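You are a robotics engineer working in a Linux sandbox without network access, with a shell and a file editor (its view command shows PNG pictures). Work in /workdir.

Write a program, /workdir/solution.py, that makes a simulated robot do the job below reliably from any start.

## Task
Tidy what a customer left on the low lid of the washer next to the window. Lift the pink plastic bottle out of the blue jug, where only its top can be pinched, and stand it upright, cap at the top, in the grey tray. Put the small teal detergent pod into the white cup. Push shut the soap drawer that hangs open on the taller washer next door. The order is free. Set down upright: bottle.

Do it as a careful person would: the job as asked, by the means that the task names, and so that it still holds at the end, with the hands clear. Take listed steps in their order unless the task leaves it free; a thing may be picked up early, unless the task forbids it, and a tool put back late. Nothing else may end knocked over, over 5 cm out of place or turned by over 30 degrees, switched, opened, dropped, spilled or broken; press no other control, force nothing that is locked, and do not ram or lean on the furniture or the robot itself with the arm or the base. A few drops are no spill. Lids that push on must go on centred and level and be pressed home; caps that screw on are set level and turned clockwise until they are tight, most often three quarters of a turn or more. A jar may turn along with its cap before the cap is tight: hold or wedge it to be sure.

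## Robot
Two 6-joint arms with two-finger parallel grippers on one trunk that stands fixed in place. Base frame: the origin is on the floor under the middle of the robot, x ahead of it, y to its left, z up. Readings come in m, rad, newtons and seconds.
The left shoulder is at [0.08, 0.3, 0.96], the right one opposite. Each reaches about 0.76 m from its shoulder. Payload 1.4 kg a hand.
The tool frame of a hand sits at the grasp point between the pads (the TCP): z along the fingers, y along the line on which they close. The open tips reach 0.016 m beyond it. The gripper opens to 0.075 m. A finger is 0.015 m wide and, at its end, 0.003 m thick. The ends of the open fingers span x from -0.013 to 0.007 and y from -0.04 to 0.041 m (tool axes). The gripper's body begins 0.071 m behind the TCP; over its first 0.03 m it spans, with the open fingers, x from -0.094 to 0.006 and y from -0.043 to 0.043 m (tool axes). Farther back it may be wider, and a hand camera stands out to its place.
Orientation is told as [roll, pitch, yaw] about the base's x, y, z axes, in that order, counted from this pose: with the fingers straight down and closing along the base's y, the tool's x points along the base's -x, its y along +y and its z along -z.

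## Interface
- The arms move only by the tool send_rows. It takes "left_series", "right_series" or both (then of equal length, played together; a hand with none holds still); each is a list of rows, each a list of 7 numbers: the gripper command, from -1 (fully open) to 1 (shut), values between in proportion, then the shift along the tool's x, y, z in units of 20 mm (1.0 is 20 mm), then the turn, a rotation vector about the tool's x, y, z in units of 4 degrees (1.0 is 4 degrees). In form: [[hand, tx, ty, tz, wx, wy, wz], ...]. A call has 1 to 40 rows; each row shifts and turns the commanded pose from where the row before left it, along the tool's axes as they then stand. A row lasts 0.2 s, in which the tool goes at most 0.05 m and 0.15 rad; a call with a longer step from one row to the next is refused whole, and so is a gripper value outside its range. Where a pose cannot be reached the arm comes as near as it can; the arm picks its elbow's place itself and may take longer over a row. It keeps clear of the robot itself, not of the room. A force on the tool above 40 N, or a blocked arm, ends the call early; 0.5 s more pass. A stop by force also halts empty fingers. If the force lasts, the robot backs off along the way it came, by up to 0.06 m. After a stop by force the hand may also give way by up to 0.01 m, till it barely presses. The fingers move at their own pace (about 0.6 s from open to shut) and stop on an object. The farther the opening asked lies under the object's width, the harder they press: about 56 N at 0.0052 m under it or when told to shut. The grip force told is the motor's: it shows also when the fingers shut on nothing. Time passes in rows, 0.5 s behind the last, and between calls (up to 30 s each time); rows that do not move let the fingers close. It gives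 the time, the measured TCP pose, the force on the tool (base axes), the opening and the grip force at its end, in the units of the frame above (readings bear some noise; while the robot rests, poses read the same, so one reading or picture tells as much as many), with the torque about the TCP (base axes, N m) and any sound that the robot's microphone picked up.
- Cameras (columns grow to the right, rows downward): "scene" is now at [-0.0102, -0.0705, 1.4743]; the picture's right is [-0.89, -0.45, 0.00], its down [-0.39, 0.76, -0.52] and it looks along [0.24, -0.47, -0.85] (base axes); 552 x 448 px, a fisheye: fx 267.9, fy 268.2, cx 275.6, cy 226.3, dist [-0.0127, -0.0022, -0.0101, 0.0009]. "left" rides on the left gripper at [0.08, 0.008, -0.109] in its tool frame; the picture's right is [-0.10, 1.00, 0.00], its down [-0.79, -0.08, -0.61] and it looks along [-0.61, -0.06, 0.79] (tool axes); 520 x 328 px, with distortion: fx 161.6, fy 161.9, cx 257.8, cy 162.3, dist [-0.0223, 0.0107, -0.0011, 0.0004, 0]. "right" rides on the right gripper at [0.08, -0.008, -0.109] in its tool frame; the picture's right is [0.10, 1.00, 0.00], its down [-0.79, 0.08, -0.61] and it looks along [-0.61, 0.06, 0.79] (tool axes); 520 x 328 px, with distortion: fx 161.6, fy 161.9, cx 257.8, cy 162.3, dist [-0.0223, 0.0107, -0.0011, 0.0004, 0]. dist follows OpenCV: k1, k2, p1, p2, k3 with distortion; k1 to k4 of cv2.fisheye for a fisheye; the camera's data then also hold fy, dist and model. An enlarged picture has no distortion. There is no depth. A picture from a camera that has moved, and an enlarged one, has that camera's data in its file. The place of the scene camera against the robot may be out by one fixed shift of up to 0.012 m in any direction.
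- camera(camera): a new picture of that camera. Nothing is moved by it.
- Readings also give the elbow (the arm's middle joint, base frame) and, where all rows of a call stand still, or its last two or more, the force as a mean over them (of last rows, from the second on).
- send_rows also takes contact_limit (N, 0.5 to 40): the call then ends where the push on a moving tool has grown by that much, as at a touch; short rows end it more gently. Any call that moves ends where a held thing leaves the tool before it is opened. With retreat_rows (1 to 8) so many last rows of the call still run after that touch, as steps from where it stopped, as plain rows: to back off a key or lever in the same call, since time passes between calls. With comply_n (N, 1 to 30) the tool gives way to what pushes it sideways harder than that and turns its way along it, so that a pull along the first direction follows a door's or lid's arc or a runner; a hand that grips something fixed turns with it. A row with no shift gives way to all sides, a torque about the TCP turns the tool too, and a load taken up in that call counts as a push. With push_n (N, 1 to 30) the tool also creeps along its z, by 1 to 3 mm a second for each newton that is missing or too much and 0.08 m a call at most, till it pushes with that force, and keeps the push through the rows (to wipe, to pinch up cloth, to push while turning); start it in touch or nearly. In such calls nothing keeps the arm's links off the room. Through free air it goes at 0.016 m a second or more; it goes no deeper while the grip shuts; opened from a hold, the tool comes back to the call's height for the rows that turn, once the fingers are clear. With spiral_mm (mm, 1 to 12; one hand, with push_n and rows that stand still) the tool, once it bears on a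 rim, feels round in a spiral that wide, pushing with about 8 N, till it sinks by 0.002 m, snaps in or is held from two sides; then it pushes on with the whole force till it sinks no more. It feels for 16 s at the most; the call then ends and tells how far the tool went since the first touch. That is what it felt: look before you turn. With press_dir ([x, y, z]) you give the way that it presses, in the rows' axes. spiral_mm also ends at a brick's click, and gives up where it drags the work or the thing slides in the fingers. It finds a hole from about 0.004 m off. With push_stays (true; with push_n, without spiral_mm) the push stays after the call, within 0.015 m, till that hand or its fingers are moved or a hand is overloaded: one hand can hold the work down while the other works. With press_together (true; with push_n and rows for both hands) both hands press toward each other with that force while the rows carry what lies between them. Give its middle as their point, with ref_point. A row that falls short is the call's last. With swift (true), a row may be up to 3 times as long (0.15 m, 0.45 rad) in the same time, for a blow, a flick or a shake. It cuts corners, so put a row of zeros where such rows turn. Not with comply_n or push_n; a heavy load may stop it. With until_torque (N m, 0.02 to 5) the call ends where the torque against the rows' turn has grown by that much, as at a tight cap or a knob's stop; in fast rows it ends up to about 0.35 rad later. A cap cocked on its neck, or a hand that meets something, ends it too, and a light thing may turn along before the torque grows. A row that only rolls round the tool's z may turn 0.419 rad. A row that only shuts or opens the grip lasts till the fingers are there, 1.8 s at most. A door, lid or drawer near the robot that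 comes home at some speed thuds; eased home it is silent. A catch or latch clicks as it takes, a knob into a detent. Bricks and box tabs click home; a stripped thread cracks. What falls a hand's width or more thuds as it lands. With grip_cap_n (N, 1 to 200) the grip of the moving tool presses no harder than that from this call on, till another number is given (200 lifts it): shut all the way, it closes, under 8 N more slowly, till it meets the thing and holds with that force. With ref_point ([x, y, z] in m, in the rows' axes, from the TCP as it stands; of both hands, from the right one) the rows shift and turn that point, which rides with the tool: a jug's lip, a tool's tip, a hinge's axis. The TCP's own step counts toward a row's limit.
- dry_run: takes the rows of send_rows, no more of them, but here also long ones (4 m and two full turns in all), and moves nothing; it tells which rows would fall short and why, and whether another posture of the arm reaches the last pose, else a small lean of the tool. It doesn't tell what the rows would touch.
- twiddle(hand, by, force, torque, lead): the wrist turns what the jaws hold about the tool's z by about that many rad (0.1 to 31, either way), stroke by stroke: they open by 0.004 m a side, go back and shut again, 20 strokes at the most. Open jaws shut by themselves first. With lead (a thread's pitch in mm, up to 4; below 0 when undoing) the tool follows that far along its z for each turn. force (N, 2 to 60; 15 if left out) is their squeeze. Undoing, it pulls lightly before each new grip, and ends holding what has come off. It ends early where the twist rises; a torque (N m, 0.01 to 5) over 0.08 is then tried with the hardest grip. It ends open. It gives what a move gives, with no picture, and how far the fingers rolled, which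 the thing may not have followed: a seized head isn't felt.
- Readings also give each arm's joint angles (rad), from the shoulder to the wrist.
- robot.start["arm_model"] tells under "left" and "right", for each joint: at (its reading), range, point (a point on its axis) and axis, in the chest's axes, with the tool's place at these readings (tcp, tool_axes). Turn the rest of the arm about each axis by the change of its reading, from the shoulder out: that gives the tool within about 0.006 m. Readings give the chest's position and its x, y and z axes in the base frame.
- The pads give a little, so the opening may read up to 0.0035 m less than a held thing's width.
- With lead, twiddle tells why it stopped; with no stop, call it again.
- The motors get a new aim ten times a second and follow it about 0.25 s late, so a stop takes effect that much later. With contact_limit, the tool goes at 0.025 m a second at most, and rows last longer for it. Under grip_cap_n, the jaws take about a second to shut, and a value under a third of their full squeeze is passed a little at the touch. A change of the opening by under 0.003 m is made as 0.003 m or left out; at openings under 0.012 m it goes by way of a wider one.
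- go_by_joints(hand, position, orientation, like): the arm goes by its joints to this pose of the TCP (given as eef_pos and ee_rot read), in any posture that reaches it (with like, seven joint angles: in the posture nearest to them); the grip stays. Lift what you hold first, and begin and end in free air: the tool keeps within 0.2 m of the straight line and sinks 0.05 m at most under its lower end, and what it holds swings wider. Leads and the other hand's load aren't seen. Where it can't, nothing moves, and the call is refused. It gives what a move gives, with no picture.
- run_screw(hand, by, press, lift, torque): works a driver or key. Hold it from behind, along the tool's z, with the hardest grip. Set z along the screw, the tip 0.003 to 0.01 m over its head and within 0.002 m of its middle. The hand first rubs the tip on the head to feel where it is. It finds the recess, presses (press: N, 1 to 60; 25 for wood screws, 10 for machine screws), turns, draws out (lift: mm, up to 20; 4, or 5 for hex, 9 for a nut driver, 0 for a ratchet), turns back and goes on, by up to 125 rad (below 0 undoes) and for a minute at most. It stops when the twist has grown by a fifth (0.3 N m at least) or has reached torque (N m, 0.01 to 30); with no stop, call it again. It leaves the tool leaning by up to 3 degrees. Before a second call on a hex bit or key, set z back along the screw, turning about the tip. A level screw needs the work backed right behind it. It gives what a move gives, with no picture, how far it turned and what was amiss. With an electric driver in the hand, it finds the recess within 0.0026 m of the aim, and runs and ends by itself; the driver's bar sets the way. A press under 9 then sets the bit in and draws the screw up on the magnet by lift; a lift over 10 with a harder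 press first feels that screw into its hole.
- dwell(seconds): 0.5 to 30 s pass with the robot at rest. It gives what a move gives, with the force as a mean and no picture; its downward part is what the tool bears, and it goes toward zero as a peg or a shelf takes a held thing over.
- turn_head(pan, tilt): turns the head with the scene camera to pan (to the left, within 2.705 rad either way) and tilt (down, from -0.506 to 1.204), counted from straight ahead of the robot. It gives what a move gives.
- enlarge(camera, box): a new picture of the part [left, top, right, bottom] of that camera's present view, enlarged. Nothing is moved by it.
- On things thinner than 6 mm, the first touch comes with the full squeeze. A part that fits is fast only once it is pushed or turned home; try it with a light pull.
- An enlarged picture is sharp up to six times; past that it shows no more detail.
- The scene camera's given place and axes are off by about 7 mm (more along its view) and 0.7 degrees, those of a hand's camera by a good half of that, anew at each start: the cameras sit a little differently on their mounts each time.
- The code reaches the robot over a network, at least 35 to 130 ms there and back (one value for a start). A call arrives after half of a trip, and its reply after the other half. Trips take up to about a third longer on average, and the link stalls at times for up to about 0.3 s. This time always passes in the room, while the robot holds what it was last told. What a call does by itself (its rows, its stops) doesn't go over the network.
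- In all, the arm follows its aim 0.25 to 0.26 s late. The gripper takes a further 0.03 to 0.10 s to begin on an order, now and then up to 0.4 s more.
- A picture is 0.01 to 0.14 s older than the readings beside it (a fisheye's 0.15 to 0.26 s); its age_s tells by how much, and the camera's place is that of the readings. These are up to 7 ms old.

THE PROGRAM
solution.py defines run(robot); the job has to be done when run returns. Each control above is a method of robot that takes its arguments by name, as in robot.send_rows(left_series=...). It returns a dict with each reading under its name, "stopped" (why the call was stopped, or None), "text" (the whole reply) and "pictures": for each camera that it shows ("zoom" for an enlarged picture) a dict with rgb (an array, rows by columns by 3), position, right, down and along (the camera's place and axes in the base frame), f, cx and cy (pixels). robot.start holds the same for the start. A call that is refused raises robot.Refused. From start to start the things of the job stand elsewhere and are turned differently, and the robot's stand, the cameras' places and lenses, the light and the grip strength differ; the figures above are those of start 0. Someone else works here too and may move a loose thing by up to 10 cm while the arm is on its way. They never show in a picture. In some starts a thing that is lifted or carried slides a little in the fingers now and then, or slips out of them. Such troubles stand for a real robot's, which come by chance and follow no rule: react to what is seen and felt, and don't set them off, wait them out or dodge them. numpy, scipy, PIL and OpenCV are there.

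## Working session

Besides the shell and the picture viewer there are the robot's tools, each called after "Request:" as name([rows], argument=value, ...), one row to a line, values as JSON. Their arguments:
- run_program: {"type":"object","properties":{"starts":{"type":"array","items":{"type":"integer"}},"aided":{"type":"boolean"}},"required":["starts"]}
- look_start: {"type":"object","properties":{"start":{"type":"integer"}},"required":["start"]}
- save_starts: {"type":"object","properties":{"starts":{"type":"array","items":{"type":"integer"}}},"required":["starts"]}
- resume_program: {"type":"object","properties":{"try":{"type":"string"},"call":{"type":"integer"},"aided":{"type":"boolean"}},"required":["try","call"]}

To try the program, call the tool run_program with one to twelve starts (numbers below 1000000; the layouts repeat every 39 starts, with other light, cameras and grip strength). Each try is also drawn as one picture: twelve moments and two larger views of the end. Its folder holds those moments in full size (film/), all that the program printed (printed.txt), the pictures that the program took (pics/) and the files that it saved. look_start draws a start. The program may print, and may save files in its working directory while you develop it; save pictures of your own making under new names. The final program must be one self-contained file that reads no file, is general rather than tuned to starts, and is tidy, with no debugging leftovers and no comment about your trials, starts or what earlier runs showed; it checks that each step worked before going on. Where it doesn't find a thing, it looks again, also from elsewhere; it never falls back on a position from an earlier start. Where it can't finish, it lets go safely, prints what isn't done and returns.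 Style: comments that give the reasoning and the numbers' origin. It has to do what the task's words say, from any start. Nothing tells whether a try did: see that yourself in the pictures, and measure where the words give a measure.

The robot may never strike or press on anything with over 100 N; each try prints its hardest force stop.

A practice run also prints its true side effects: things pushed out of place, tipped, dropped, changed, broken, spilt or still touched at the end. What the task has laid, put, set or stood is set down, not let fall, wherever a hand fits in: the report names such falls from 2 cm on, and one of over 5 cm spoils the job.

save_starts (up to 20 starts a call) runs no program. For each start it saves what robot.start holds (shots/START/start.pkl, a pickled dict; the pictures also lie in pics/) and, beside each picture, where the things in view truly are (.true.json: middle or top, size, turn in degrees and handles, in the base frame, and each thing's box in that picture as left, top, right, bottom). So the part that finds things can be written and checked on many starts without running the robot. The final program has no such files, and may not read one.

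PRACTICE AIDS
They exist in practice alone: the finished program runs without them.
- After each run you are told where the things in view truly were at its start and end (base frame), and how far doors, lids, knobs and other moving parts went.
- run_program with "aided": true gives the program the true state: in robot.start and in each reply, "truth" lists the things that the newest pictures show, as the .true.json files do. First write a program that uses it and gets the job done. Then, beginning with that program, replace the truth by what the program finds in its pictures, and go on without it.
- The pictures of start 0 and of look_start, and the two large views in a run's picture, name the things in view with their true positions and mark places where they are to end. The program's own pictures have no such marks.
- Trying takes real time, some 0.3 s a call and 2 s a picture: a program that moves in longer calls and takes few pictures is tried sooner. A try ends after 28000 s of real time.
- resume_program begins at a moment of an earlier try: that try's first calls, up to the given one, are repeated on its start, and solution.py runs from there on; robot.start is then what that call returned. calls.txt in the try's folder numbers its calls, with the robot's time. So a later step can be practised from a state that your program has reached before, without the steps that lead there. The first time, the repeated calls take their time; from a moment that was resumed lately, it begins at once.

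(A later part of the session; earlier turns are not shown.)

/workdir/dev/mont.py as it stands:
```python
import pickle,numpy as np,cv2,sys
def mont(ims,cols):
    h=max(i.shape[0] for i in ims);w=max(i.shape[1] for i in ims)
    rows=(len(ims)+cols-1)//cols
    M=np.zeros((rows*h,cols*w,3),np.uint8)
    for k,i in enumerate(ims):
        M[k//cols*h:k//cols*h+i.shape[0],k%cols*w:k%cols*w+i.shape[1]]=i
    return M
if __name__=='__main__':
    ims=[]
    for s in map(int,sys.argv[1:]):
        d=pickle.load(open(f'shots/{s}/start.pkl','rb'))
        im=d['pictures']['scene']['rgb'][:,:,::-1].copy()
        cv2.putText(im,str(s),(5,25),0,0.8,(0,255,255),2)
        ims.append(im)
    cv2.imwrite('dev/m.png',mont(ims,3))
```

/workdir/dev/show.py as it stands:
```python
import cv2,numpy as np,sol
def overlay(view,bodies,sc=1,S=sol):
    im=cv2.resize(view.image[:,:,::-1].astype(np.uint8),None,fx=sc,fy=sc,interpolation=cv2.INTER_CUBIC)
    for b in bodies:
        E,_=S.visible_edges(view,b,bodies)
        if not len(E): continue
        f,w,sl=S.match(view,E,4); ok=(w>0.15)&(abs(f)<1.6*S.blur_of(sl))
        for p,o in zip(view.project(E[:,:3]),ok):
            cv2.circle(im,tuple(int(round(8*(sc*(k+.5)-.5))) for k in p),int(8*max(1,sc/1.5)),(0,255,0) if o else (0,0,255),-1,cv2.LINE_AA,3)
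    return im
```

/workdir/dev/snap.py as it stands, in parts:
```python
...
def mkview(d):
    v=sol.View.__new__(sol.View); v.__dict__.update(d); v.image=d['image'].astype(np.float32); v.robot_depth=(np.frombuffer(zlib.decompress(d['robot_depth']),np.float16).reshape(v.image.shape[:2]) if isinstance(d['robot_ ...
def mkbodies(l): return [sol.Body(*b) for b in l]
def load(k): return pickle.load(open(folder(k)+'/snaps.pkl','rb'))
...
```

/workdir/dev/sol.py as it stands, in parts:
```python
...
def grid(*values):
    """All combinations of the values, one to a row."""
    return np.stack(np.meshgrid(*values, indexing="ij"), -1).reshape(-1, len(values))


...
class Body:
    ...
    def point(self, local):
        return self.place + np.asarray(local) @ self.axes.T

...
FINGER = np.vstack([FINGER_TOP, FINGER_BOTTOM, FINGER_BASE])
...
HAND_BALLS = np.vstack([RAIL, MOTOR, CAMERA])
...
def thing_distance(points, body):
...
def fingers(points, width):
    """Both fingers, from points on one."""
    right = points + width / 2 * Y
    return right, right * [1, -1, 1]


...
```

View /workdir/dev/m.png

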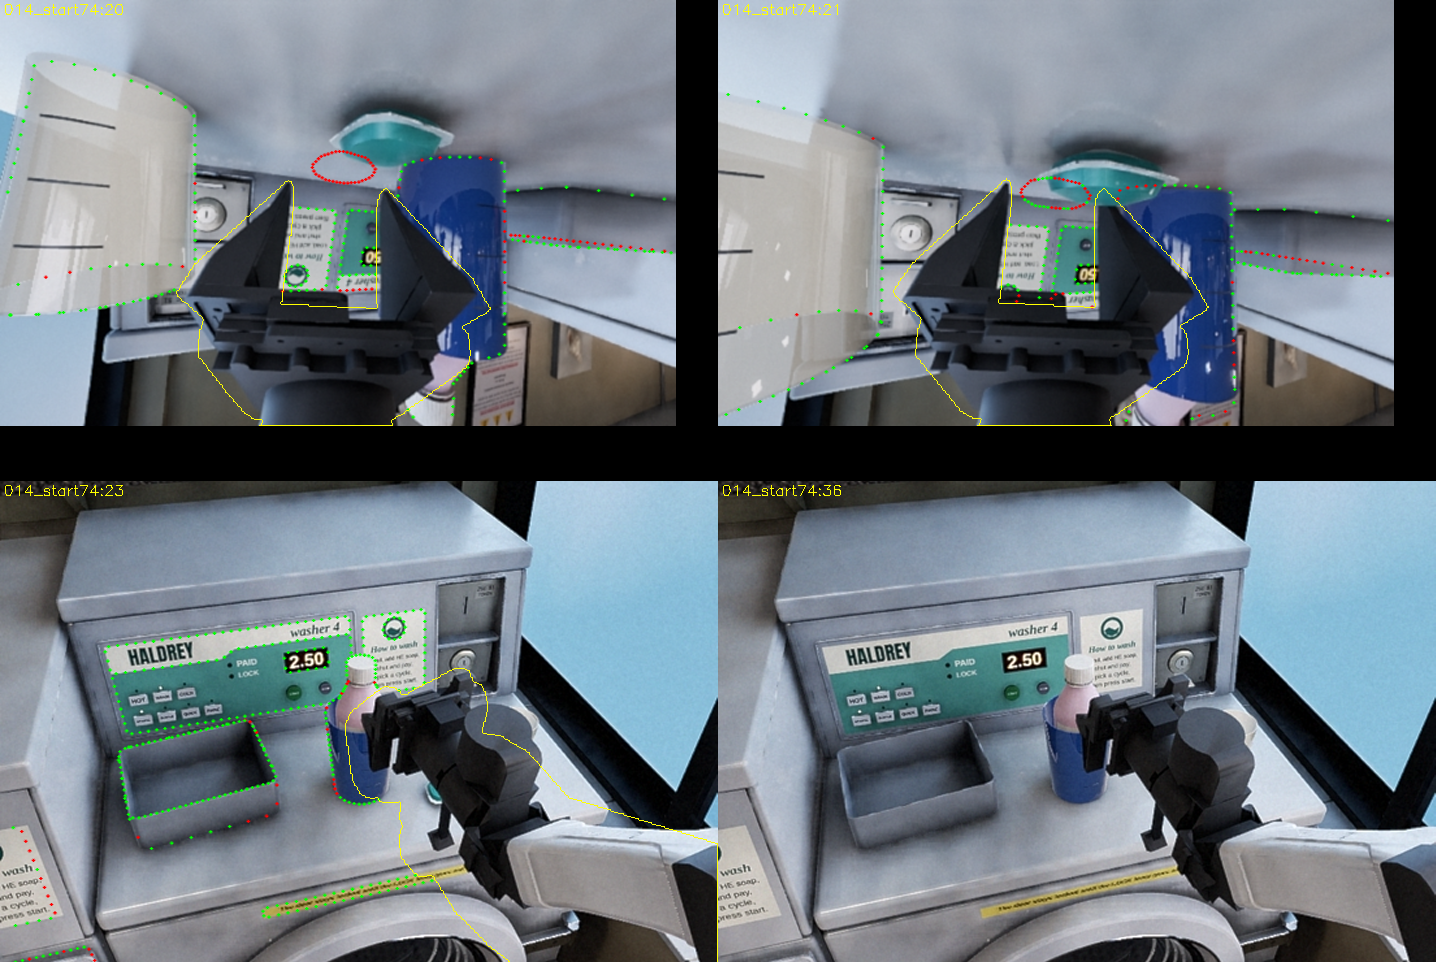

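```bash
cd /workdir/dev; cat > v4.py <<'E'
from u3 import *
import snap
S=snap.load('014_start74')
for i in (20,21):
    v=snap.mkview(S[i]['view']); B={b.name:b for b in snap.mkbodies(S[i]['bodies'])}
    for n in('jug','bottle','cup'):
        f=np.vstack(fingers(FINGER,0.064)); d=thing_distance(v.point(f),B[n]); e=thing_distance(v.point(HAND_BALLS[:,:3]),B[n])-HAND_BALLS[:,3]
        # dense hull
        F=fingers(FINGER,0.064); D=np.vstack([np.linspace(a,b,8) for h in F for a in h for b in h]); dd=thing_distance(v.point(D),B[n])
        box=grid(np.linspace(-.094,.006,11),np.linspace(-.043,.043,5),[-.071,-.085,-.101]); db=thing_distance(v.point(box),B[n])
        print(i,n,'finger %.4f'%d.min(),f[d.argmin()],'ball %.4f'%e.min(),HAND_BALLS[e.argmin()],'dense %.4f'%dd.min(),D[dd.argmin()],'box %.4f'%db.min())
E
python v4.py; python - <<'E'
import sys; sys.path.insert(0,'/workdir/dev')
import snap,cv2,numpy as np
from mont import mont
S=snap.load('014_start74'); ims=[]
for i in (10,12,26,30):
    ims.append(cv2.resize(S[i]['view']['image'][130:400,230:530,::-1],None,fx=2.2,fy=2.2,interpolation=cv2.INTER_CUBIC))
cv2.imwrite('/workdir/dev/m.png',mont([np.clip(255*(i/255.)**0.6,0,255).astype(np.uint8) for i in ims[:2]],2))
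E
```

```text
20 jug finger 0.0258 [-0.008  0.032  0.013] ball 0.0271 [-0.086  0.038 -0.077  0.01 ] dense 0.0141 [-0.074  0.039 -0.039] box 0.0274
20 bottle finger 0.0302 [-0.1    0.042 -0.06 ] ball 0.0349 [-0.086  0.038 -0.077  0.01 ] dense 0.0237 [-0.085  0.041 -0.049] box 0.0363
20 cup finger 0.0183 [ 0.007 -0.058 -0.055] ball 0.0306 [-0.002 -0.038 -0.077  0.01 ] dense 0.0165 [-0.013 -0.056 -0.057] box 0.0334
21 jug finger 0.0056 [-0.1    0.042 -0.06 ] ball 0.0047 [-0.086  0.038 -0.077  0.01 ] dense 0.0024 [-0.091  0.044 -0.06 ] box 0.0080
21 bottle finger 0.0138 [-0.1    0.042 -0.06 ] ball 0.0150 [-0.086  0.038 -0.077  0.01 ] dense 0.0133 [-0.091  0.044 -0.06 ] box 0.0162
21 cup finger 0.0193 [ 0.007 -0.058 -0.055] ball 0.0289 [-0.002 -0.038 -0.077  0.01 ] dense 0.0192 [ 0.007 -0.058 -0.059] box 0.0326
```

View /workdir/dev/m.png

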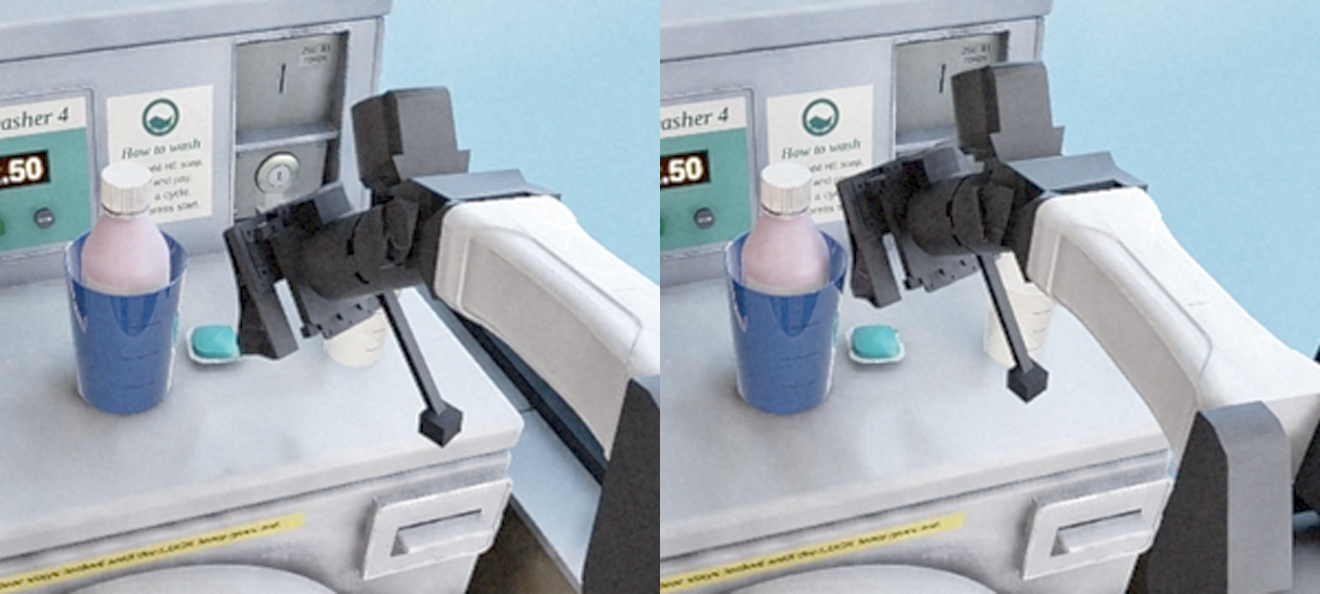

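```bash
cd /workdir/dev; wc -l src/*.py; cat src/a_geometry.py src/b_room.py
```

```text
  114 src/a_geometry.py
  136 src/b_room.py
  404 src/c_vision.py
  382 src/d_arm.py
  191 src/e_plan.py
  475 src/f_job.py
 1702 total
"""Tidy the low washer: drawer shut, pod into the cup, bottle out of the jug into the tray.

All work is done in the washer's frame: the origin lies on the floor under the low washer's
door, x points into the washer, y to the left, z up. The printed control panels are fixed
landmarks in that frame. Every picture, of the head or of a hand, is matched against them and
against the outlines of the things, which tells where the camera and the things truly are.
So the errors of the cameras' mounts and of the soft arms drop out.
"""
import collections
import copy
import itertools

import cv2
import numpy as np
from scipy.spatial.transform import Rotation

X, Y, Z = np.eye(3)


class Trouble(Exception):
    """A step went otherwise than planned; the job looks again and plans anew."""


# ---------------------------------------------------------------------------------------------
# Geometry

def unit(v):
    return v / np.maximum(np.linalg.norm(v, axis=-1, keepdims=True), 1e-9)


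def dot(a, b):
    return (a * b).sum(-1)


def heading(angle):
    """Level unit vectors."""
    return np.stack([np.cos(angle), np.sin(angle), np.zeros_like(angle)], -1)


def bearing(v):
    return np.arctan2(v[..., 1], v[..., 0])


def turn(vector):
    """Rotation matrices of rotation vectors."""
    vector = np.asarray(vector, float)
    return Rotation.from_rotvec(vector.reshape(-1, 3)).as_matrix().reshape(vector.shape + (3,))


def turn_vector(matrix):
    return Rotation.from_matrix(matrix).as_rotvec()


def rotated(matrix, v):
    return (matrix @ np.asarray(v)[..., None])[..., 0]


def grid(*values):
    """All combinations of the values, one to a row."""
    return np.stack(np.meshgrid(*values, indexing="ij"), -1).reshape(-1, len(values))


def steps(half, step):
    """Values from about -half to half."""
    count = int(round(half / step))
    return step * np.arange(-count, count + 1)


def ramp(value, low, high):
    return np.clip((value - low) / (high - low), 0, 1)


def round_solid(*profile):
    """Points on a solid of revolution about z, from (radius, height) pairs."""
    around = heading(np.linspace(0, 2 * np.pi, 36, endpoint=False))
    return np.vstack([radius * around + height * Z for radius, height in profile])


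def square_solid(*profile):
    """Points on a solid with rounded corners, from (half x, half y, corner radius, height)."""
    around = heading(np.radians(grid([0, 90, 180, 270], [1, 23, 45, 67, 89]).sum(1)))
    return np.vstack([np.sign(around) * [x - corner, y - corner, 0] + corner * around + height * Z
                      for x, y, corner, height in profile])


# An edge point is a row of 12 numbers: its place, the edge's direction, the way out of the
# patch that the edge bounds, and the step in RGB on going that way (zeros where any will do).

def edge_points(*columns):
    return np.concatenate(np.broadcast_arrays(*(np.asarray(c, float) for c in columns)), -1)


def straight_edge(start, end, outward, contrast, count):
    share = (np.arange(count)[:, None] + 0.5) / count
    return edge_points(start + share * (end - start), unit(end - start), outward, contrast)


def outline(cloud, eye, contrast, count):
    """Evenly spaced edge points on the silhouette of a convex cloud, as seen from the eye."""
    centre = cloud.mean(0)
    ahead = unit(centre - eye)
    across = unit(np.cross(ahead, [0.001, 0, 1]))
    rays = cloud - eye
    flat = rays @ np.column_stack([across, np.cross(ahead, across)])
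    flat /= np.maximum(rays @ ahead, 1e-3)[:, None]
    hull = cv2.convexHull(flat.astype(np.float32), returnPoints=False)[:, 0]
    hull = np.r_[hull, hull[0]]
    length = np.r_[0, np.cumsum(np.linalg.norm(np.diff(unit(rays[hull]), axis=0), axis=1))]
    along = np.interp((np.arange(count) + 0.5) / count * length[-1], length, np.arange(len(hull)))
    start, end = cloud[hull[along.astype(int)]], cloud[hull[along.astype(int) + 1]]
    points = start + (along % 1)[:, None] * (end - start)
    return edge_points(points, unit(end - start), unit(points - centre), contrast)


# ---------------------------------------------------------------------------------------------
# What the washers and the things look like. The lengths (m) and colours were measured in the
# cameras' pictures; the colours only give the direction of the step across an edge.

LID = 0.905
TEAL, WHITE, GREY = np.array([[60, 135, 130], [210, 208, 205], [150, 152, 165]])
BLACK, YELLOW, BLUE = np.array([[20, 15, 15], [200, 185, 90], [35, 65, 150]])
PANEL_SLOPE = 0.1605
TALL_PANEL = np.array([-0.2902, 0.5492, -0.037])  # the tall washer's panel from the low one's
WASHER_PITCH = 0.69

JUG_HEIGHT, JUG_RADIUS = 0.13, 0.046
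CUP_HEIGHT, CUP_RADIUS = 0.085, 0.031
TRAY_HEIGHT, TRAY_HALF = 0.06, np.array([0.075, 0.095])
POD_HEIGHT, POD_WIDTH = 0.019, 0.043
BOTTLE_RADIUS, CAP_RADIUS = 0.034, 0.018
NECK, CAP_BOTTOM, CAP_TOP = 0.171, 0.179, 0.201
CAP_MIDDLE = (CAP_BOTTOM + CAP_TOP) / 2
FLOOR_THICKNESS = 0.004  # of the jug and of the tray
DRAWER_SHUT = np.array([-0.022, 0.426, 0.756])  # the middle of its front's lower edge

# Boxes (low corner, high corner) that the arms keep out of.
FURNITURE = {
    "lid": ([-0.010, -0.345, 0], [1, 0.345, LID]),
    "tower": ([0.275, -0.345, 0], [1, 0.345, 1.18]),
    "coin tray": ([0.250, -0.290, 0], [1, -0.180, 0.98]),
    "tall washer": ([-0.015, 0.345, 0], [1, 2, 1.15]),
    "door": ([-0.085, -0.240, 0], [0, 0.240, 0.80]),
    "tall washer's door": ([-0.085, 0.450, 0], [0, 0.930, 0.75]),
    "window": ([-2, -1, 0], [1, -0.400, 2.5]),
}


def on_panel(y, z):
    return np.array([0.2908 + PANEL_SLOPE * (z - 0.964), y, z])


def landmark_edges():
    """The borders of what is printed on the two washers."""
    up = unit(np.array([PANEL_SLOPE, 0, 1]))

    def border(corners, contrast, place=on_panel, sides=None):
        """Corners (y, z) go round the patch anticlockwise, as seen from the front."""
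        points = [place(*corner) for corner in corners]
        edges = []
        for start, end in list(zip(points, points[1:] + points[:1]))[:sides]:
            count = max(2, int(np.linalg.norm(end - start) / 0.012))
            edges.append(straight_edge(start, end, np.cross(X, end - start), contrast, count))
        return np.vstack(edges)

    def box(left, right, bottom, top):
        return [(left, bottom), (right, bottom), (right, top), (left, top)]

    left, right, bottom, top, low, high = 0.3031, -0.0467, 0.9433, 1.0791, 1.039, 1.0515
    angle = np.linspace(0, 2 * np.pi, 12, endpoint=False)[:, None]
    spoke = np.cos(angle) * Y + np.sin(angle) * up
    panel = np.vstack([
        border([(left, low), (left, bottom), (right, bottom), (right, high)], GREY - TEAL, sides=3),
        border([(right, high), (0.1282, high), (0.1492, low), (left, low)], WHITE - TEAL, sides=3),
        border([(right, high), (right, top), (left, top), (left, low)], GREY - WHITE, sides=3),
        border(box(0.0569, -0.0104, 1.0038, 1.0357), TEAL - BLACK),    # price display
        border(box(-0.0667, -0.1669, 0.9464, 1.0748), GREY - WHITE),   # sticker, and its logo
        edge_points(on_panel(-0.1169, 1.0506) + 0.0178 * spoke, np.cross(X, spoke), spoke,
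                    WHITE - TEAL)])
    label = border(box(0.1518, -0.148, 0.8303, 0.8501), GREY - YELLOW,
                   lambda y, z: np.array([-0.008, y, z]))
    return np.vstack([panel, panel + np.r_[TALL_PANEL, np.zeros(9)],
                      label, label + np.r_[WASHER_PITCH * Y, np.zeros(9)]])


LANDMARKS = landmark_edges()

# The convex parts of each thing, from its foot: (points, colour step outward, edge points).
PARTS = {
    "jug": [(round_solid((0.038, 0), (JUG_RADIUS, JUG_HEIGHT)), GREY - BLUE, 60)],
    "cup": [(round_solid((0.025, 0), (CUP_RADIUS, CUP_HEIGHT)), [0, 0, 0], 56),
            (round_solid((CUP_RADIUS, CUP_HEIGHT)), [0, 0, 0], 24)],
    "pod": [(square_solid((0.015, 0.015, 0.007, 0.002), (0.020, 0.020, 0.008, 0.0095),
                          (0.018, 0.018, 0.008, 0.015), (0.012, 0.012, 0.007, POD_HEIGHT)),
             GREY - TEAL, 40)],
    "tray": [(square_solid((*TRAY_HALF - 0.004, 0.012, 0), (*TRAY_HALF, 0.012, TRAY_HEIGHT)),
              [0, 0, 0], 24),
             (square_solid((*TRAY_HALF - 0.001, 0.012, TRAY_HEIGHT)), [0, 0, 0], 72)],
    "bottle": [(round_solid((0.031, 0), (BOTTLE_RADIUS, 0.005), (BOTTLE_RADIUS, 0.130),
                            (0.0331, 0.136), (0.0312, 0.140), (0.0163, NECK)), [-60, -30, -40], 110),
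               (round_solid((CAP_RADIUS, CAP_BOTTOM), (CAP_RADIUS, CAP_TOP)), [0, 0, 0], 24)],
    "drawer": [(grid([0, 0.014], [-0.062, 0.062], [0, 0.095]), [0, 0, 0], 50),
               (grid([-0.019, 0], [-0.039, 0.039], [0.051, 0.057]), [0, 0, 0], 30)],
}


class Body:
    """Something rigid with a place and axes, which a fit may shift and turn."""

    def __init__(self, name, place=(0, 0, 0), axes=np.eye(3), edges=None):
        self.name, self.place, self.axes = name, np.array(place, float), np.array(axes)
        self.fixed_edges = edges

    @property
    def hinge(self):
        """What it turns about: the bottle about its cap, by which it is held."""
        return self.point(CAP_MIDDLE * Z) if self.name == "bottle" else self.place

    def nudge(self, step):
        rotation = turn(step[3:])
        self.place = self.hinge + step[:3] + rotation @ (self.place - self.hinge)
        self.axes = rotation @ self.axes

    def point(self, local):
        return self.place + np.asarray(local) @ self.axes.T

    def clouds(self):
        return [self.point(cloud) for cloud, _, _ in PARTS.get(self.name, [])]

    def screens(self, eye):
        """Clouds that hide what is behind them. What stands in a vessel is before its far half."""
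        if self.name not in ("jug", "tray", "cup"):
            return self.clouds()
        cloud = self.clouds()[0]
        return [cloud[(cloud - self.place) @ heading(bearing(eye - self.place)) * side > -0.005]
                for side in (1, -1)]

    def edges(self, eye):
        if self.fixed_edges is None:
            edges = np.vstack([outline(self.point(cloud), eye, contrast, count)
                               for cloud, contrast, count in PARTS[self.name]])
            # Where the bottle's two parts meet there is no silhouette.
            height = (edges[:, :3] - self.place) @ self.axes[:, 2]
            return edges[(height < NECK - 1e-4) | (height > CAP_BOTTOM + 1e-4)]
        place, along, outward, contrast = np.split(self.fixed_edges, 4, axis=1)
        return edge_points(self.point(place), along @ self.axes.T, outward @ self.axes.T, contrast)


WASHERS = Body("washers", edges=LANDMARKS)
```

```bash
cd /workdir/dev; cat src/c_vision.py
```

```text
# ---------------------------------------------------------------------------------------------
# Pictures, and fitting edges to them

GONE = 0.3  # chance edges match up to this share of an outline where nothing stands


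def sharp_edges(image):
    """Eight maps from 0 to 1, of the sharp edges that face in each of eight directions."""
    logs = np.log(image + 25)  # in logarithms the light's strength drops out
    logs = 2 * logs - logs.mean(-1, keepdims=True)  # hue counts double: shading has none
    down, right = np.gradient(cv2.GaussianBlur(logs, None, 0.9), axis=(0, 1))
    across = np.dstack([np.linalg.norm(x * right + y * down, axis=-1)
                        for x, y, _ in heading(np.arange(8) * np.pi / 8).tolist()])
    # Grain slopes along the edge as much as across it, and a shadow's slope is a broad one.
    sharp = across - 1.5 * np.roll(across, 4, -1) - 0.7 * cv2.GaussianBlur(across, None, 3)
    return np.tanh(np.maximum(sharp, 0) / 0.015)


def edge_lookup(maps, pixels, normal):
    column, row = np.moveaxis(np.clip(np.round(pixels), 0, np.array(maps.shape[1::-1]) - 1), -1, 0)
    return maps[row.astype(int), column.astype(int), np.round(bearing(normal) * 8 / np.pi).astype(int) % 8]


class View(Body):
    """A picture from a camera that rides on a body: the head, or a hand's tool frame."""

    def __init__(self, picture, place, axes):
        """The carrier's place and axes are given in the frame of the picture's own data."""
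        super().__init__("view", place, axes)
        camera = np.column_stack([picture[key] for key in ("right", "down", "along")])
        self.mount_place = (np.array(picture["position"]) - self.place) @ self.axes
        self.mount_axes = self.axes.T @ Rotation.from_matrix(camera).as_matrix()
        self.focal = np.array([picture["f"], picture.get("fy", picture["f"])])
        self.centre = np.array([picture["cx"], picture["cy"]])
        self.fisheye = picture.get("model") == "fisheye"
        self.distortion = picture.get("dist")
        self.image = picture["rgb"].astype(np.float32)
        self.robot_depth = np.full(self.image.shape[:2], 9, np.float32)
        self.edge_maps = sharp_edges(self.image)

    @property
    def eye(self):
        return self.point(self.mount_place)

    def local(self, points):
        return (points - self.eye) @ (self.axes @ self.mount_axes)

    def project(self, points):
        local, d = self.local(points), self.distortion
        flat, depth = local[..., :2], local[..., 2:]
        if self.fisheye:
            radius = np.linalg.norm(flat, axis=-1, keepdims=True) + 1e-9
            angle = np.arctan2(radius, depth)
            a2 = np.minimum(angle, 1.3) ** 2  # the polynomials only hold inside the picture
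            flat = flat / radius * angle * (1 + a2 * (d[0] + a2 * (d[1] + a2 * (d[2] + a2 * d[3]))))
        else:
            flat = flat / np.maximum(depth, 1e-3)
            if d is not None:
                r2, skew = np.minimum(dot(flat, flat), 5)[..., None], np.array([d[3], d[2]])
                radial = 1 + r2 * (d[0] + r2 * (d[1] + r2 * d[4]))
                flat = flat * (radial + 2 * (flat @ skew)[..., None]) + r2 * skew
        return self.centre + self.focal * flat

    def normals(self, edges):
        """The edge points' pixels, and the picture's direction outward across each edge."""
        place = edges[..., :3]
        pixels = self.project(place)
        normal = unit(self.project(place + 1e-4 * edges[..., 3:6]) - pixels)[..., ::-1] * [1, -1]
        outward = self.project(place + 1e-4 * edges[..., 6:9]) - pixels
        return pixels, normal * np.sign(dot(normal, outward))[..., None]

    def depth_map(self, clouds):
        """How far the robot's parts, or these convex clouds, are at each pixel (with 2 to spare)."""
        depth = self.robot_depth.copy()
        for cloud in clouds:
            ahead = cloud[unit(self.local(cloud))[:, 2] > 0.15]
            if len(ahead) > 2:
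                hull = cv2.convexHull(np.round(self.project(ahead)).astype(np.int32))
                layer = np.zeros(depth.shape, np.uint8)
                cv2.fillConvexPoly(layer, hull, 1)
                cv2.polylines(layer, [hull], True, 1, 4)
                distance = np.linalg.norm(cloud - self.eye, axis=1).min()
                depth[(layer > 0) & (depth > distance)] = distance
        return depth

    def depth_before(self, body, bodies):
        return self.depth_map([cloud for other in bodies if other.name != body.name
                               for cloud in other.screens(self.eye)])

    def sees(self, points, depth):
        pixels = self.project(points)
        inside = np.all((pixels > 3) & (pixels < np.array(depth.shape[::-1]) - 4), -1)
        return inside & (sample(depth, pixels)[..., 0] > np.linalg.norm(points - self.eye, axis=-1))


def sample(image, pixels):
    flat = np.clip(pixels, -1e4, 1e4).reshape(-1, 2).astype(np.float32)
    padded = np.pad(flat, ((0, 1000 - len(flat) % 1000), (0, 0))).reshape(-1, 1000, 2)
    values = cv2.remap(image, padded, None, cv2.INTER_LINEAR, borderMode=cv2.BORDER_REPLICATE)
    channels = values.size // (len(padded) * 1000)
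    return values.reshape(-1, channels)[:len(flat)].reshape(pixels.shape[:-1] + (channels,))


def edge_strength(inner, outer, contrast):
    """The relative colour step, as far as it goes the expected way; the light drops out."""
    step = (outer - inner) / ((outer + inner).mean(-1, keepdims=True) / 2 + 25)
    step = 2 * step - step.mean(-1, keepdims=True)  # hue counts double: shading has none
    size = np.linalg.norm(step, axis=-1)
    along = dot(step, unit(contrast))
    return np.where(contrast.any(-1), along * np.abs(along) / (size + 1e-6), size)


def edge_score(view, edges, gap, image):
    """From 0 to 1 for each edge point: is there such an edge within gap pixels of it?"""
    pixels, normal = view.normals(edges)
    inner, outer = sample(image, pixels - gap * normal), sample(image, pixels + gap * normal)
    return np.tanh(np.maximum(edge_strength(inner, outer, edges[..., 9:]), 0) / 0.25)


def match(view, edges, reach):
    """Seeks each edge along its normal. Gives the pixels to it, its weight, and pixels per m."""
    pixels, normal = view.normals(edges)
    offsets = steps(reach + 1.5, 0.5)
    line = pixels[:, None] + offsets[:, None] * normal[:, None]
    along = normal[:, None, ::-1] * [1, -1]
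    colours = sum(sample(view.image, line + k * along) for k in (-1, 0, 1)) / 3
    strength = edge_strength(colours[:, :-4], colours[:, 4:], edges[:, None, 9:])
    before, here, after, offsets = strength[:, :-2], strength[:, 1:-1], strength[:, 2:], offsets[3:-3]
    peak = (here >= before) & (here >= after)
    merit = np.where(peak, np.tanh(here / 0.4), -1) * (1 - 0.4 * (offsets / reach) ** 2)
    best = np.arange(len(edges)), merit.argmax(1)
    curve = np.minimum(before[best] - 2 * here[best] + after[best], -1e-6)
    found = offsets[best[1]] + np.clip(0.25 * (before[best] - after[best]) / curve, -0.5, 0.5)
    slope = np.stack([dot(view.project(edges[:, :3] + 1e-5 * axis) - pixels, normal) / 1e-5
                      for axis in np.eye(3)], 1)
    return found, ramp(here[best], 0.02, 0.12) * peak[best], slope


def blur_of(slope):
    """How far a true edge may lie from the model's: 0.7 pixels of noise and 0.7 mm of shape."""
    return 0.7 * np.hypot(1, 0.001 * np.linalg.norm(slope, axis=1))


def visible_edges(view, body, bodies):
    edges = body.edges(view.eye)
    seen = view.sees(edges[:, :3], view.depth_before(body, bodies))
    if body.name in ("washers", "drawer"):  # these face the front, and don't show edge-on
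        seen &= unit(edges[:, :3] - view.eye)[:, 0] > 0.25
    sights = np.linspace(view.eye, edges[:, :3], 10, endpoint=False)
    for name in ("lid", "tall washer"):  # their boxes are 15 mm too large
        seen &= box_distance(sights, *FURNITURE[name]).min(0) > -0.02
    return edges[seen], len(edges)


def agreement(view, body, bodies):
    """The share of a body's edges that is in view, and the share of those that is found."""
    edges, total = visible_edges(view, body, bodies)
    if not len(edges):
        return 0.0, 0.0
    pixels, normal = view.normals(edges)
    slack = np.hypot(1, 0.001 * view.focal[0] / np.linalg.norm(edges[:, :3] - view.eye, axis=1))
    near = pixels + steps(1, 0.5)[:, None, None] * slack[:, None] * normal
    return len(edges) / total, edge_lookup(view.edge_maps, near, normal).max(0).mean()


def fit(views, bodies, spreads, reaches, hiding=None, moved=0):
    """Shifts and turns views and bodies till the bodies' edges lie on those in the pictures.

    spreads tells for each one that may move how far off it may be, in 3 shifts and 3 turns;
    moved is how much of that a first guess has used up.
    """
    slots = {key: slice(6 * i, 6 * i + 6) for i, key in enumerate(spreads)}
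    stiffness = np.maximum(np.concatenate(list(spreads.values())), 1e-6) ** -2
    moved = moved + np.zeros(len(stiffness))
    for reach in reaches:
        rows = []
        for view, body in itertools.product(views, bodies):
            edges, _ = visible_edges(view, body, bodies if hiding is None else hiding)
            found, weight, slope = match(view, edges, reach)
            jacobian = np.zeros((len(edges), len(moved)))
            for key, sign in ((body, 1), (view, -1)):
                if key in slots:
                    lever = np.cross(edges[:, :3] - key.hinge, slope)
                    jacobian[:, slots[key]] = sign * np.hstack([slope, lever])
            rows.append((jacobian, found, weight, blur_of(slope)))
        jacobian, found, weight, blur = (np.concatenate(column) for column in zip(*rows))
        step = np.zeros(len(moved))
        for width in np.geomspace(reach, reach / 4, 6):
            # Stray edges are weighted down. Neighbours err alike, so four count as one.
            miss = (jacobian @ step - found) / np.maximum(width, 1.5 * blur)
            weighted = jacobian.T * weight / (1 + miss ** 2) ** 2 / (4 * blur ** 2)
            step = np.linalg.solve(weighted @ jacobian + np.diag(stiffness),
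                                   weighted @ found - stiffness * moved)
        moved += step
        for key, slot in slots.items():
            key.nudge(step[slot])


def best_few(scores, places, apart, count):
    """Indices of the best scores whose places lie apart from each other."""
    scores, chosen = scores.copy(), []
    while len(chosen) < count and np.isfinite(scores.max()):
        chosen.append(scores.argmax())
        scores[np.linalg.norm(places - places[chosen[-1]], axis=1) < apart] = -np.inf
    return chosen


def align(view, bodies, shift, swing):
    """Corrects a view that may be off by about shift (m) and swing (rad); tells if that worked.

    The washers come first among the bodies. To the camera such an error looks much like a turn, so turns are tried on a grid first. With
    things close by that may not do, and then it is tried from places round about as well.
    """
    edges = np.vstack([visible_edges(view, body, bodies)[0] for body in bodies])[::2]
    if len(edges) < 15:
        return False
    span = 2.5 * np.hypot(swing, shift / np.median(np.linalg.norm(edges[:, :3] - view.eye, axis=1)))
    step = max(2.5 / view.focal[0], span / 12)
    turns = grid(steps(span, step), steps(span, step), steps(2 * swing, 0.04))
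    turns = turns @ (view.axes @ view.mount_axes).T
    gap = step * view.focal[0]
    blurred = cv2.GaussianBlur(view.image, None, gap / 2)
    turned = np.repeat(edges[None], len(turns), 0)
    best_share, best = 0, view
    for offset in 2 * shift * np.vstack([np.zeros(3), np.eye(3), -np.eye(3)]):
        turned[..., :3] = view.eye + (edges[:, :3] - view.eye - offset) @ turn(turns)
        for index in best_few(edge_score(view, turned, gap, blurred).mean(1), turns, 2.5 * step, 2):
            trial = copy.copy(view)
            guess = np.r_[offset + np.cross(turns[index], view.place - view.eye), turns[index]]
            trial.nudge(guess)
            fit([trial], bodies, {trial: np.repeat([shift, swing], 3)}, (8, 6, 4, 3), moved=guess)
            shown, found = np.array([agreement(trial, body, bodies) for body in bodies]).T
            counts = shown * [len(body.edges(view.eye)) for body in bodies]
            # A loose thing that doesn't show at all may have been moved, so it counts for less.
            counts[1:] *= np.where(found[1:] < GONE, 0.25, 1)
            share = counts @ found / max(counts.sum(), 30)
            if share > best_share:
                best_share, best = share, trial
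        if best_share > 0.8:
            break
    align.last = best_share
    if best_share > 0.6:
        view.place, view.axes = best.place, best.axes
    return best_share > 0.6


def colour_cues(image, grey):
    """For each thing a map from 0 to 1 of its colour, told from the washers' grey paint."""
    ratio = np.log((cv2.GaussianBlur(image, None, 1) + 8) / (grey + 8)).astype(np.float32)
    red, blue, light = ratio[..., 0] - ratio[..., 1], ratio[..., 2] - ratio[..., 1], ratio.mean(-1)
    return {
        "jug": ramp(blue, 0.15, 0.35) * ramp(-red, 0.0, 0.15),
        "pod": ramp(-red, 0.2, 0.5) * ramp(-blue, -0.3, -0.12),
        "cup": ramp(red - blue, 0.02, 0.12) * ramp(light, -0.4, -0.1),
        "tray": ramp(-light, 0.1, 0.6) * ramp(-np.hypot(red, blue), -0.4, -0.25),
        "bottle": ramp(red, 0.03, 0.12) * ramp(red + blue, 0.02, 0.1) * ramp(light, -0.6, -0.3),
        "yellow": ramp(-blue, 0.15, 0.4) * ramp(red, -0.1, 0.05),
    }


def head_view(picture, base):
    """The head's picture in the washer's frame; its errors turn it about the lens."""
    view = View(picture, picture["position"], np.eye(3))
    view.place, view.axes = base.point(view.place), base.axes
    return view


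def base_under(view, picture):
    """The base frame that goes with a corrected head view: the robot stands level on the floor."""
    axes = turn(bearing(view.axes[:, 0]) * Z)
    return Body("base", (view.place - axes @ picture["position"]) * [1, 1, 0], axes)


def locate_robot(picture):
    """The base frame as a body in the washer's frame; None if the picture shows no panels."""
    view = head_view(picture, Body("base"))
    cues = colour_cues(view.image, np.median(view.image[view.image.mean(-1) > 60], 0))
    # Each panel is teal inside and not around it, and each label is yellow.
    inside = np.array([on_panel(y, z) for y, z in grid(np.linspace(-0.03, 0.29, 7), [0.955, 1.025])])
    around = np.array([on_panel(y, z) for y, z in np.vstack([
        grid(np.linspace(-0.03, 0.29, 4), [0.92, 1.08]), grid([-0.075, 0.33], [0.96, 0.99, 1.02])])])
    label = grid([-0.008], np.linspace(-0.13, 0.13, 7), [0.84])
    patches = [(np.vstack([inside, inside + TALL_PANEL]), cues["pod"], 1.0),
               (np.vstack([around, around + TALL_PANEL]), cues["pod"], -1.0),
               (np.vstack([label, label + WASHER_PITCH * Y]), cues["yellow"], 0.3)]
    # A robot that reaches the lid stands within the first grid; the second is a finer one.
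    best = np.array([-0.6, 0.15, 0.0])
    for halves, sizes in (((0.24, 0.4, 1.3), (0.03, 0.03, 0.04)),
                          ((0.04, 0.06, 0.08), (0.008, 0.008, 0.01))):
        stands = best + grid(*map(steps, halves, sizes))
        places, axes = stands * [1, 1, 0], turn(stands[:, 2:] * Z)
        scores = sum(weight * sample(cue, view.project((points - places[:, None]) @ axes)).mean((1, 2))
                     for points, cue, weight in patches)
        best = stands[scores.argmax()]
    view = head_view(picture, Body("base", best * [1, 1, 0], turn(best[2] * Z)))
    fit([view], [WASHERS], {view: [0.03, 0.03, 0.012, 0.012, 0.012, 0.05]}, (5, 4, 3, 3, 2))
    if scores.max() < 0.35 or agreement(view, WASHERS, [])[1] < 0.3:
        return None
    return base_under(view, picture)


def resting_spread(name, shift):
    """How a thing that stands on the lid, or the drawer on its runners, may be off."""
    if name == "drawer":
        return [shift, 0, 0, 0, 0, 0]
    return [shift, shift, 0, 0, 0, 20 * shift if name in ("pod", "tray") else 0]


def search_drawer(view):
    """The drawer at the opening where its front's outline shows best; None if it isn't seen."""
    drawers = [Body("drawer", DRAWER_SHUT - opening * X) for opening in np.arange(0, 0.18, 0.002)]
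    edges = np.array([drawer.edges(view.eye) for drawer in drawers])
    seen = view.sees(edges[..., :3], view.robot_depth)
    drawer = drawers[(edge_lookup(view.edge_maps, *view.normals(edges)) * seen).mean(1).argmax()]
    fit([view], [drawer], {drawer: resting_spread("drawer", 0.003)}, (3, 3))
    shown, found = agreement(view, drawer, [])
    return drawer if shown > 0.5 and found > 0.4 else None


def lid_cues(view, bodies):
    """The colour cues of a picture, by the lid's paint in it; None if too little lid shows."""
    spots = grid(np.linspace(0.02, 0.25, 8), np.linspace(-0.31, 0.31, 20), [LID])
    paint = spots[view.sees(spots, view.depth_before(WASHERS, bodies))]
    if len(paint) < 10:
        return None
    colours = sample(view.image, view.project(paint))
    return colour_cues(view.image, np.median(colours[colours.mean(1) >= np.median(colours.mean(1))], 0))


def likeness(outline_share, colour_share):
    """True things come to 0.6 and more. Chance comes to 0.35, or 0.55 for the colourless tray."""
    return outline_share * np.sqrt(colour_share + 0.1)


def floor_under(place, bodies):
    """The height at which things stand here."""
    inside = any(body.name in ("tray", "jug") and thing_distance(place + 0.01 * Z, body) < 0
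                 for body in bodies)
    return LID + FLOOR_THICKNESS * inside


def search(view, name, bodies):
    """Seeks a thing all over the lid, by its colour and its outline; None if it isn't seen."""
    others = [body for body in bodies if body.name != name]
    cues, depth = lid_cues(view, others), view.depth_before(Body(name), others)
    if cues is None:
        return None
    size = 0.005
    shifts = grid(steps(0.04, size), steps(0.04, size), [0])
    yaws = {"tray": np.arange(0, np.pi, 0.08), "pod": np.arange(0, np.pi / 2, 0.4)}.get(name, [0.0])
    poses, scores, maps = [], [], {}
    # The outline hardly changes within 4 cm, so one is made for each cell of the lid.
    for x, y, yaw in grid(np.arange(0.035, 0.25, 0.08), np.arange(-0.28, 0.3, 0.08), yaws):
        body = Body(name, [x, y, LID], turn(yaw * Z))
        # It stands clear of the tower and of the tall washer.
        back_left = np.vstack(body.clouds())[:, :2].max(0)
        free = shifts[np.all(back_left + shifts[:, :2] < [0.29, 0.355], 1)]
        if not len(free):
            continue
        slack = min(round(0.7 * size * view.focal[0] / np.linalg.norm(body.place - view.eye)), 5)
        if slack not in maps:
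            maps[slack] = cv2.dilate(view.edge_maps, np.ones((2 * slack + 1,) * 2))
        edges = body.edges(view.eye)[::2]
        points = edges[:, :3] + free[:, None]
        pixels, seen = view.project(points), view.sees(points, depth)
        inside = 0.6 * pixels + 0.4 * pixels.mean(1, keepdims=True)
        merits = np.stack([edge_lookup(maps[slack], pixels, view.normals(edges)[1]),
                           sample(cues[name], inside)[..., 0]])
        scores.append((merits * seen).sum(2) / np.maximum(seen.sum(1), 0.6 * len(edges)))
        poses.append(free + [x, y, yaw])
    poses, scores = np.vstack(poses), np.hstack(scores)
    trials = []
    for index in best_few(likeness(*scores), poses * [1, 1, 0.1], 0.02, 6):
        x, y, yaw = poses[index]
        body = Body(name, [x, y, floor_under(np.array([x, y, LID]), others)], turn(yaw * Z))
        fit([view], [body], {body: resting_spread(name, 0.005)}, (4, 3, 2), others)
        shown, found = agreement(view, body, others)
        trials.append((likeness(found * min(shown / 0.6, 1), scores[1, index]), body))
    score, body = max(trials, key=lambda trial: trial[0])
    search.last = score, body
    return body if score > (0.62 if name == "tray" else 0.45) else None


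def through_mouth(view, vessel, colour, bodies):
    """The share of a vessel's mouth through which a thing's colour shows; NaN if it is hidden."""
    heights, radii = PROFILES[vessel.name]
    mouth = vessel.point(round_solid(*grid(radii[-1] * np.array([0.2, 0.4, 0.55, 0.7]), heights[-1:])))
    cues, seen = lid_cues(view, bodies), view.sees(mouth, view.depth_before(vessel, bodies))
    if cues is None or seen.mean() < 0.5:
        return np.nan
    return sample(cues[colour], view.project(mouth[seen])).mean()


def search_bottle(view, bodies):
    """The bottle in the jug, whose blue inside it then hides, or else on its own."""
    others = [body for body in bodies if body.name != "bottle"]
    for jug in others:
        if jug.name == "jug" and through_mouth(view, jug, "jug", others) < 0.5:
            bottle = Body("bottle", jug.point(FLOOR_THICKNESS * Z))
            fit([view], [bottle], {bottle: resting_spread("bottle", 0.002)}, (4, 3), others)
            if agreement(view, bottle, others)[1] > GONE:
                return bottle
    return search(view, "bottle", others)
```

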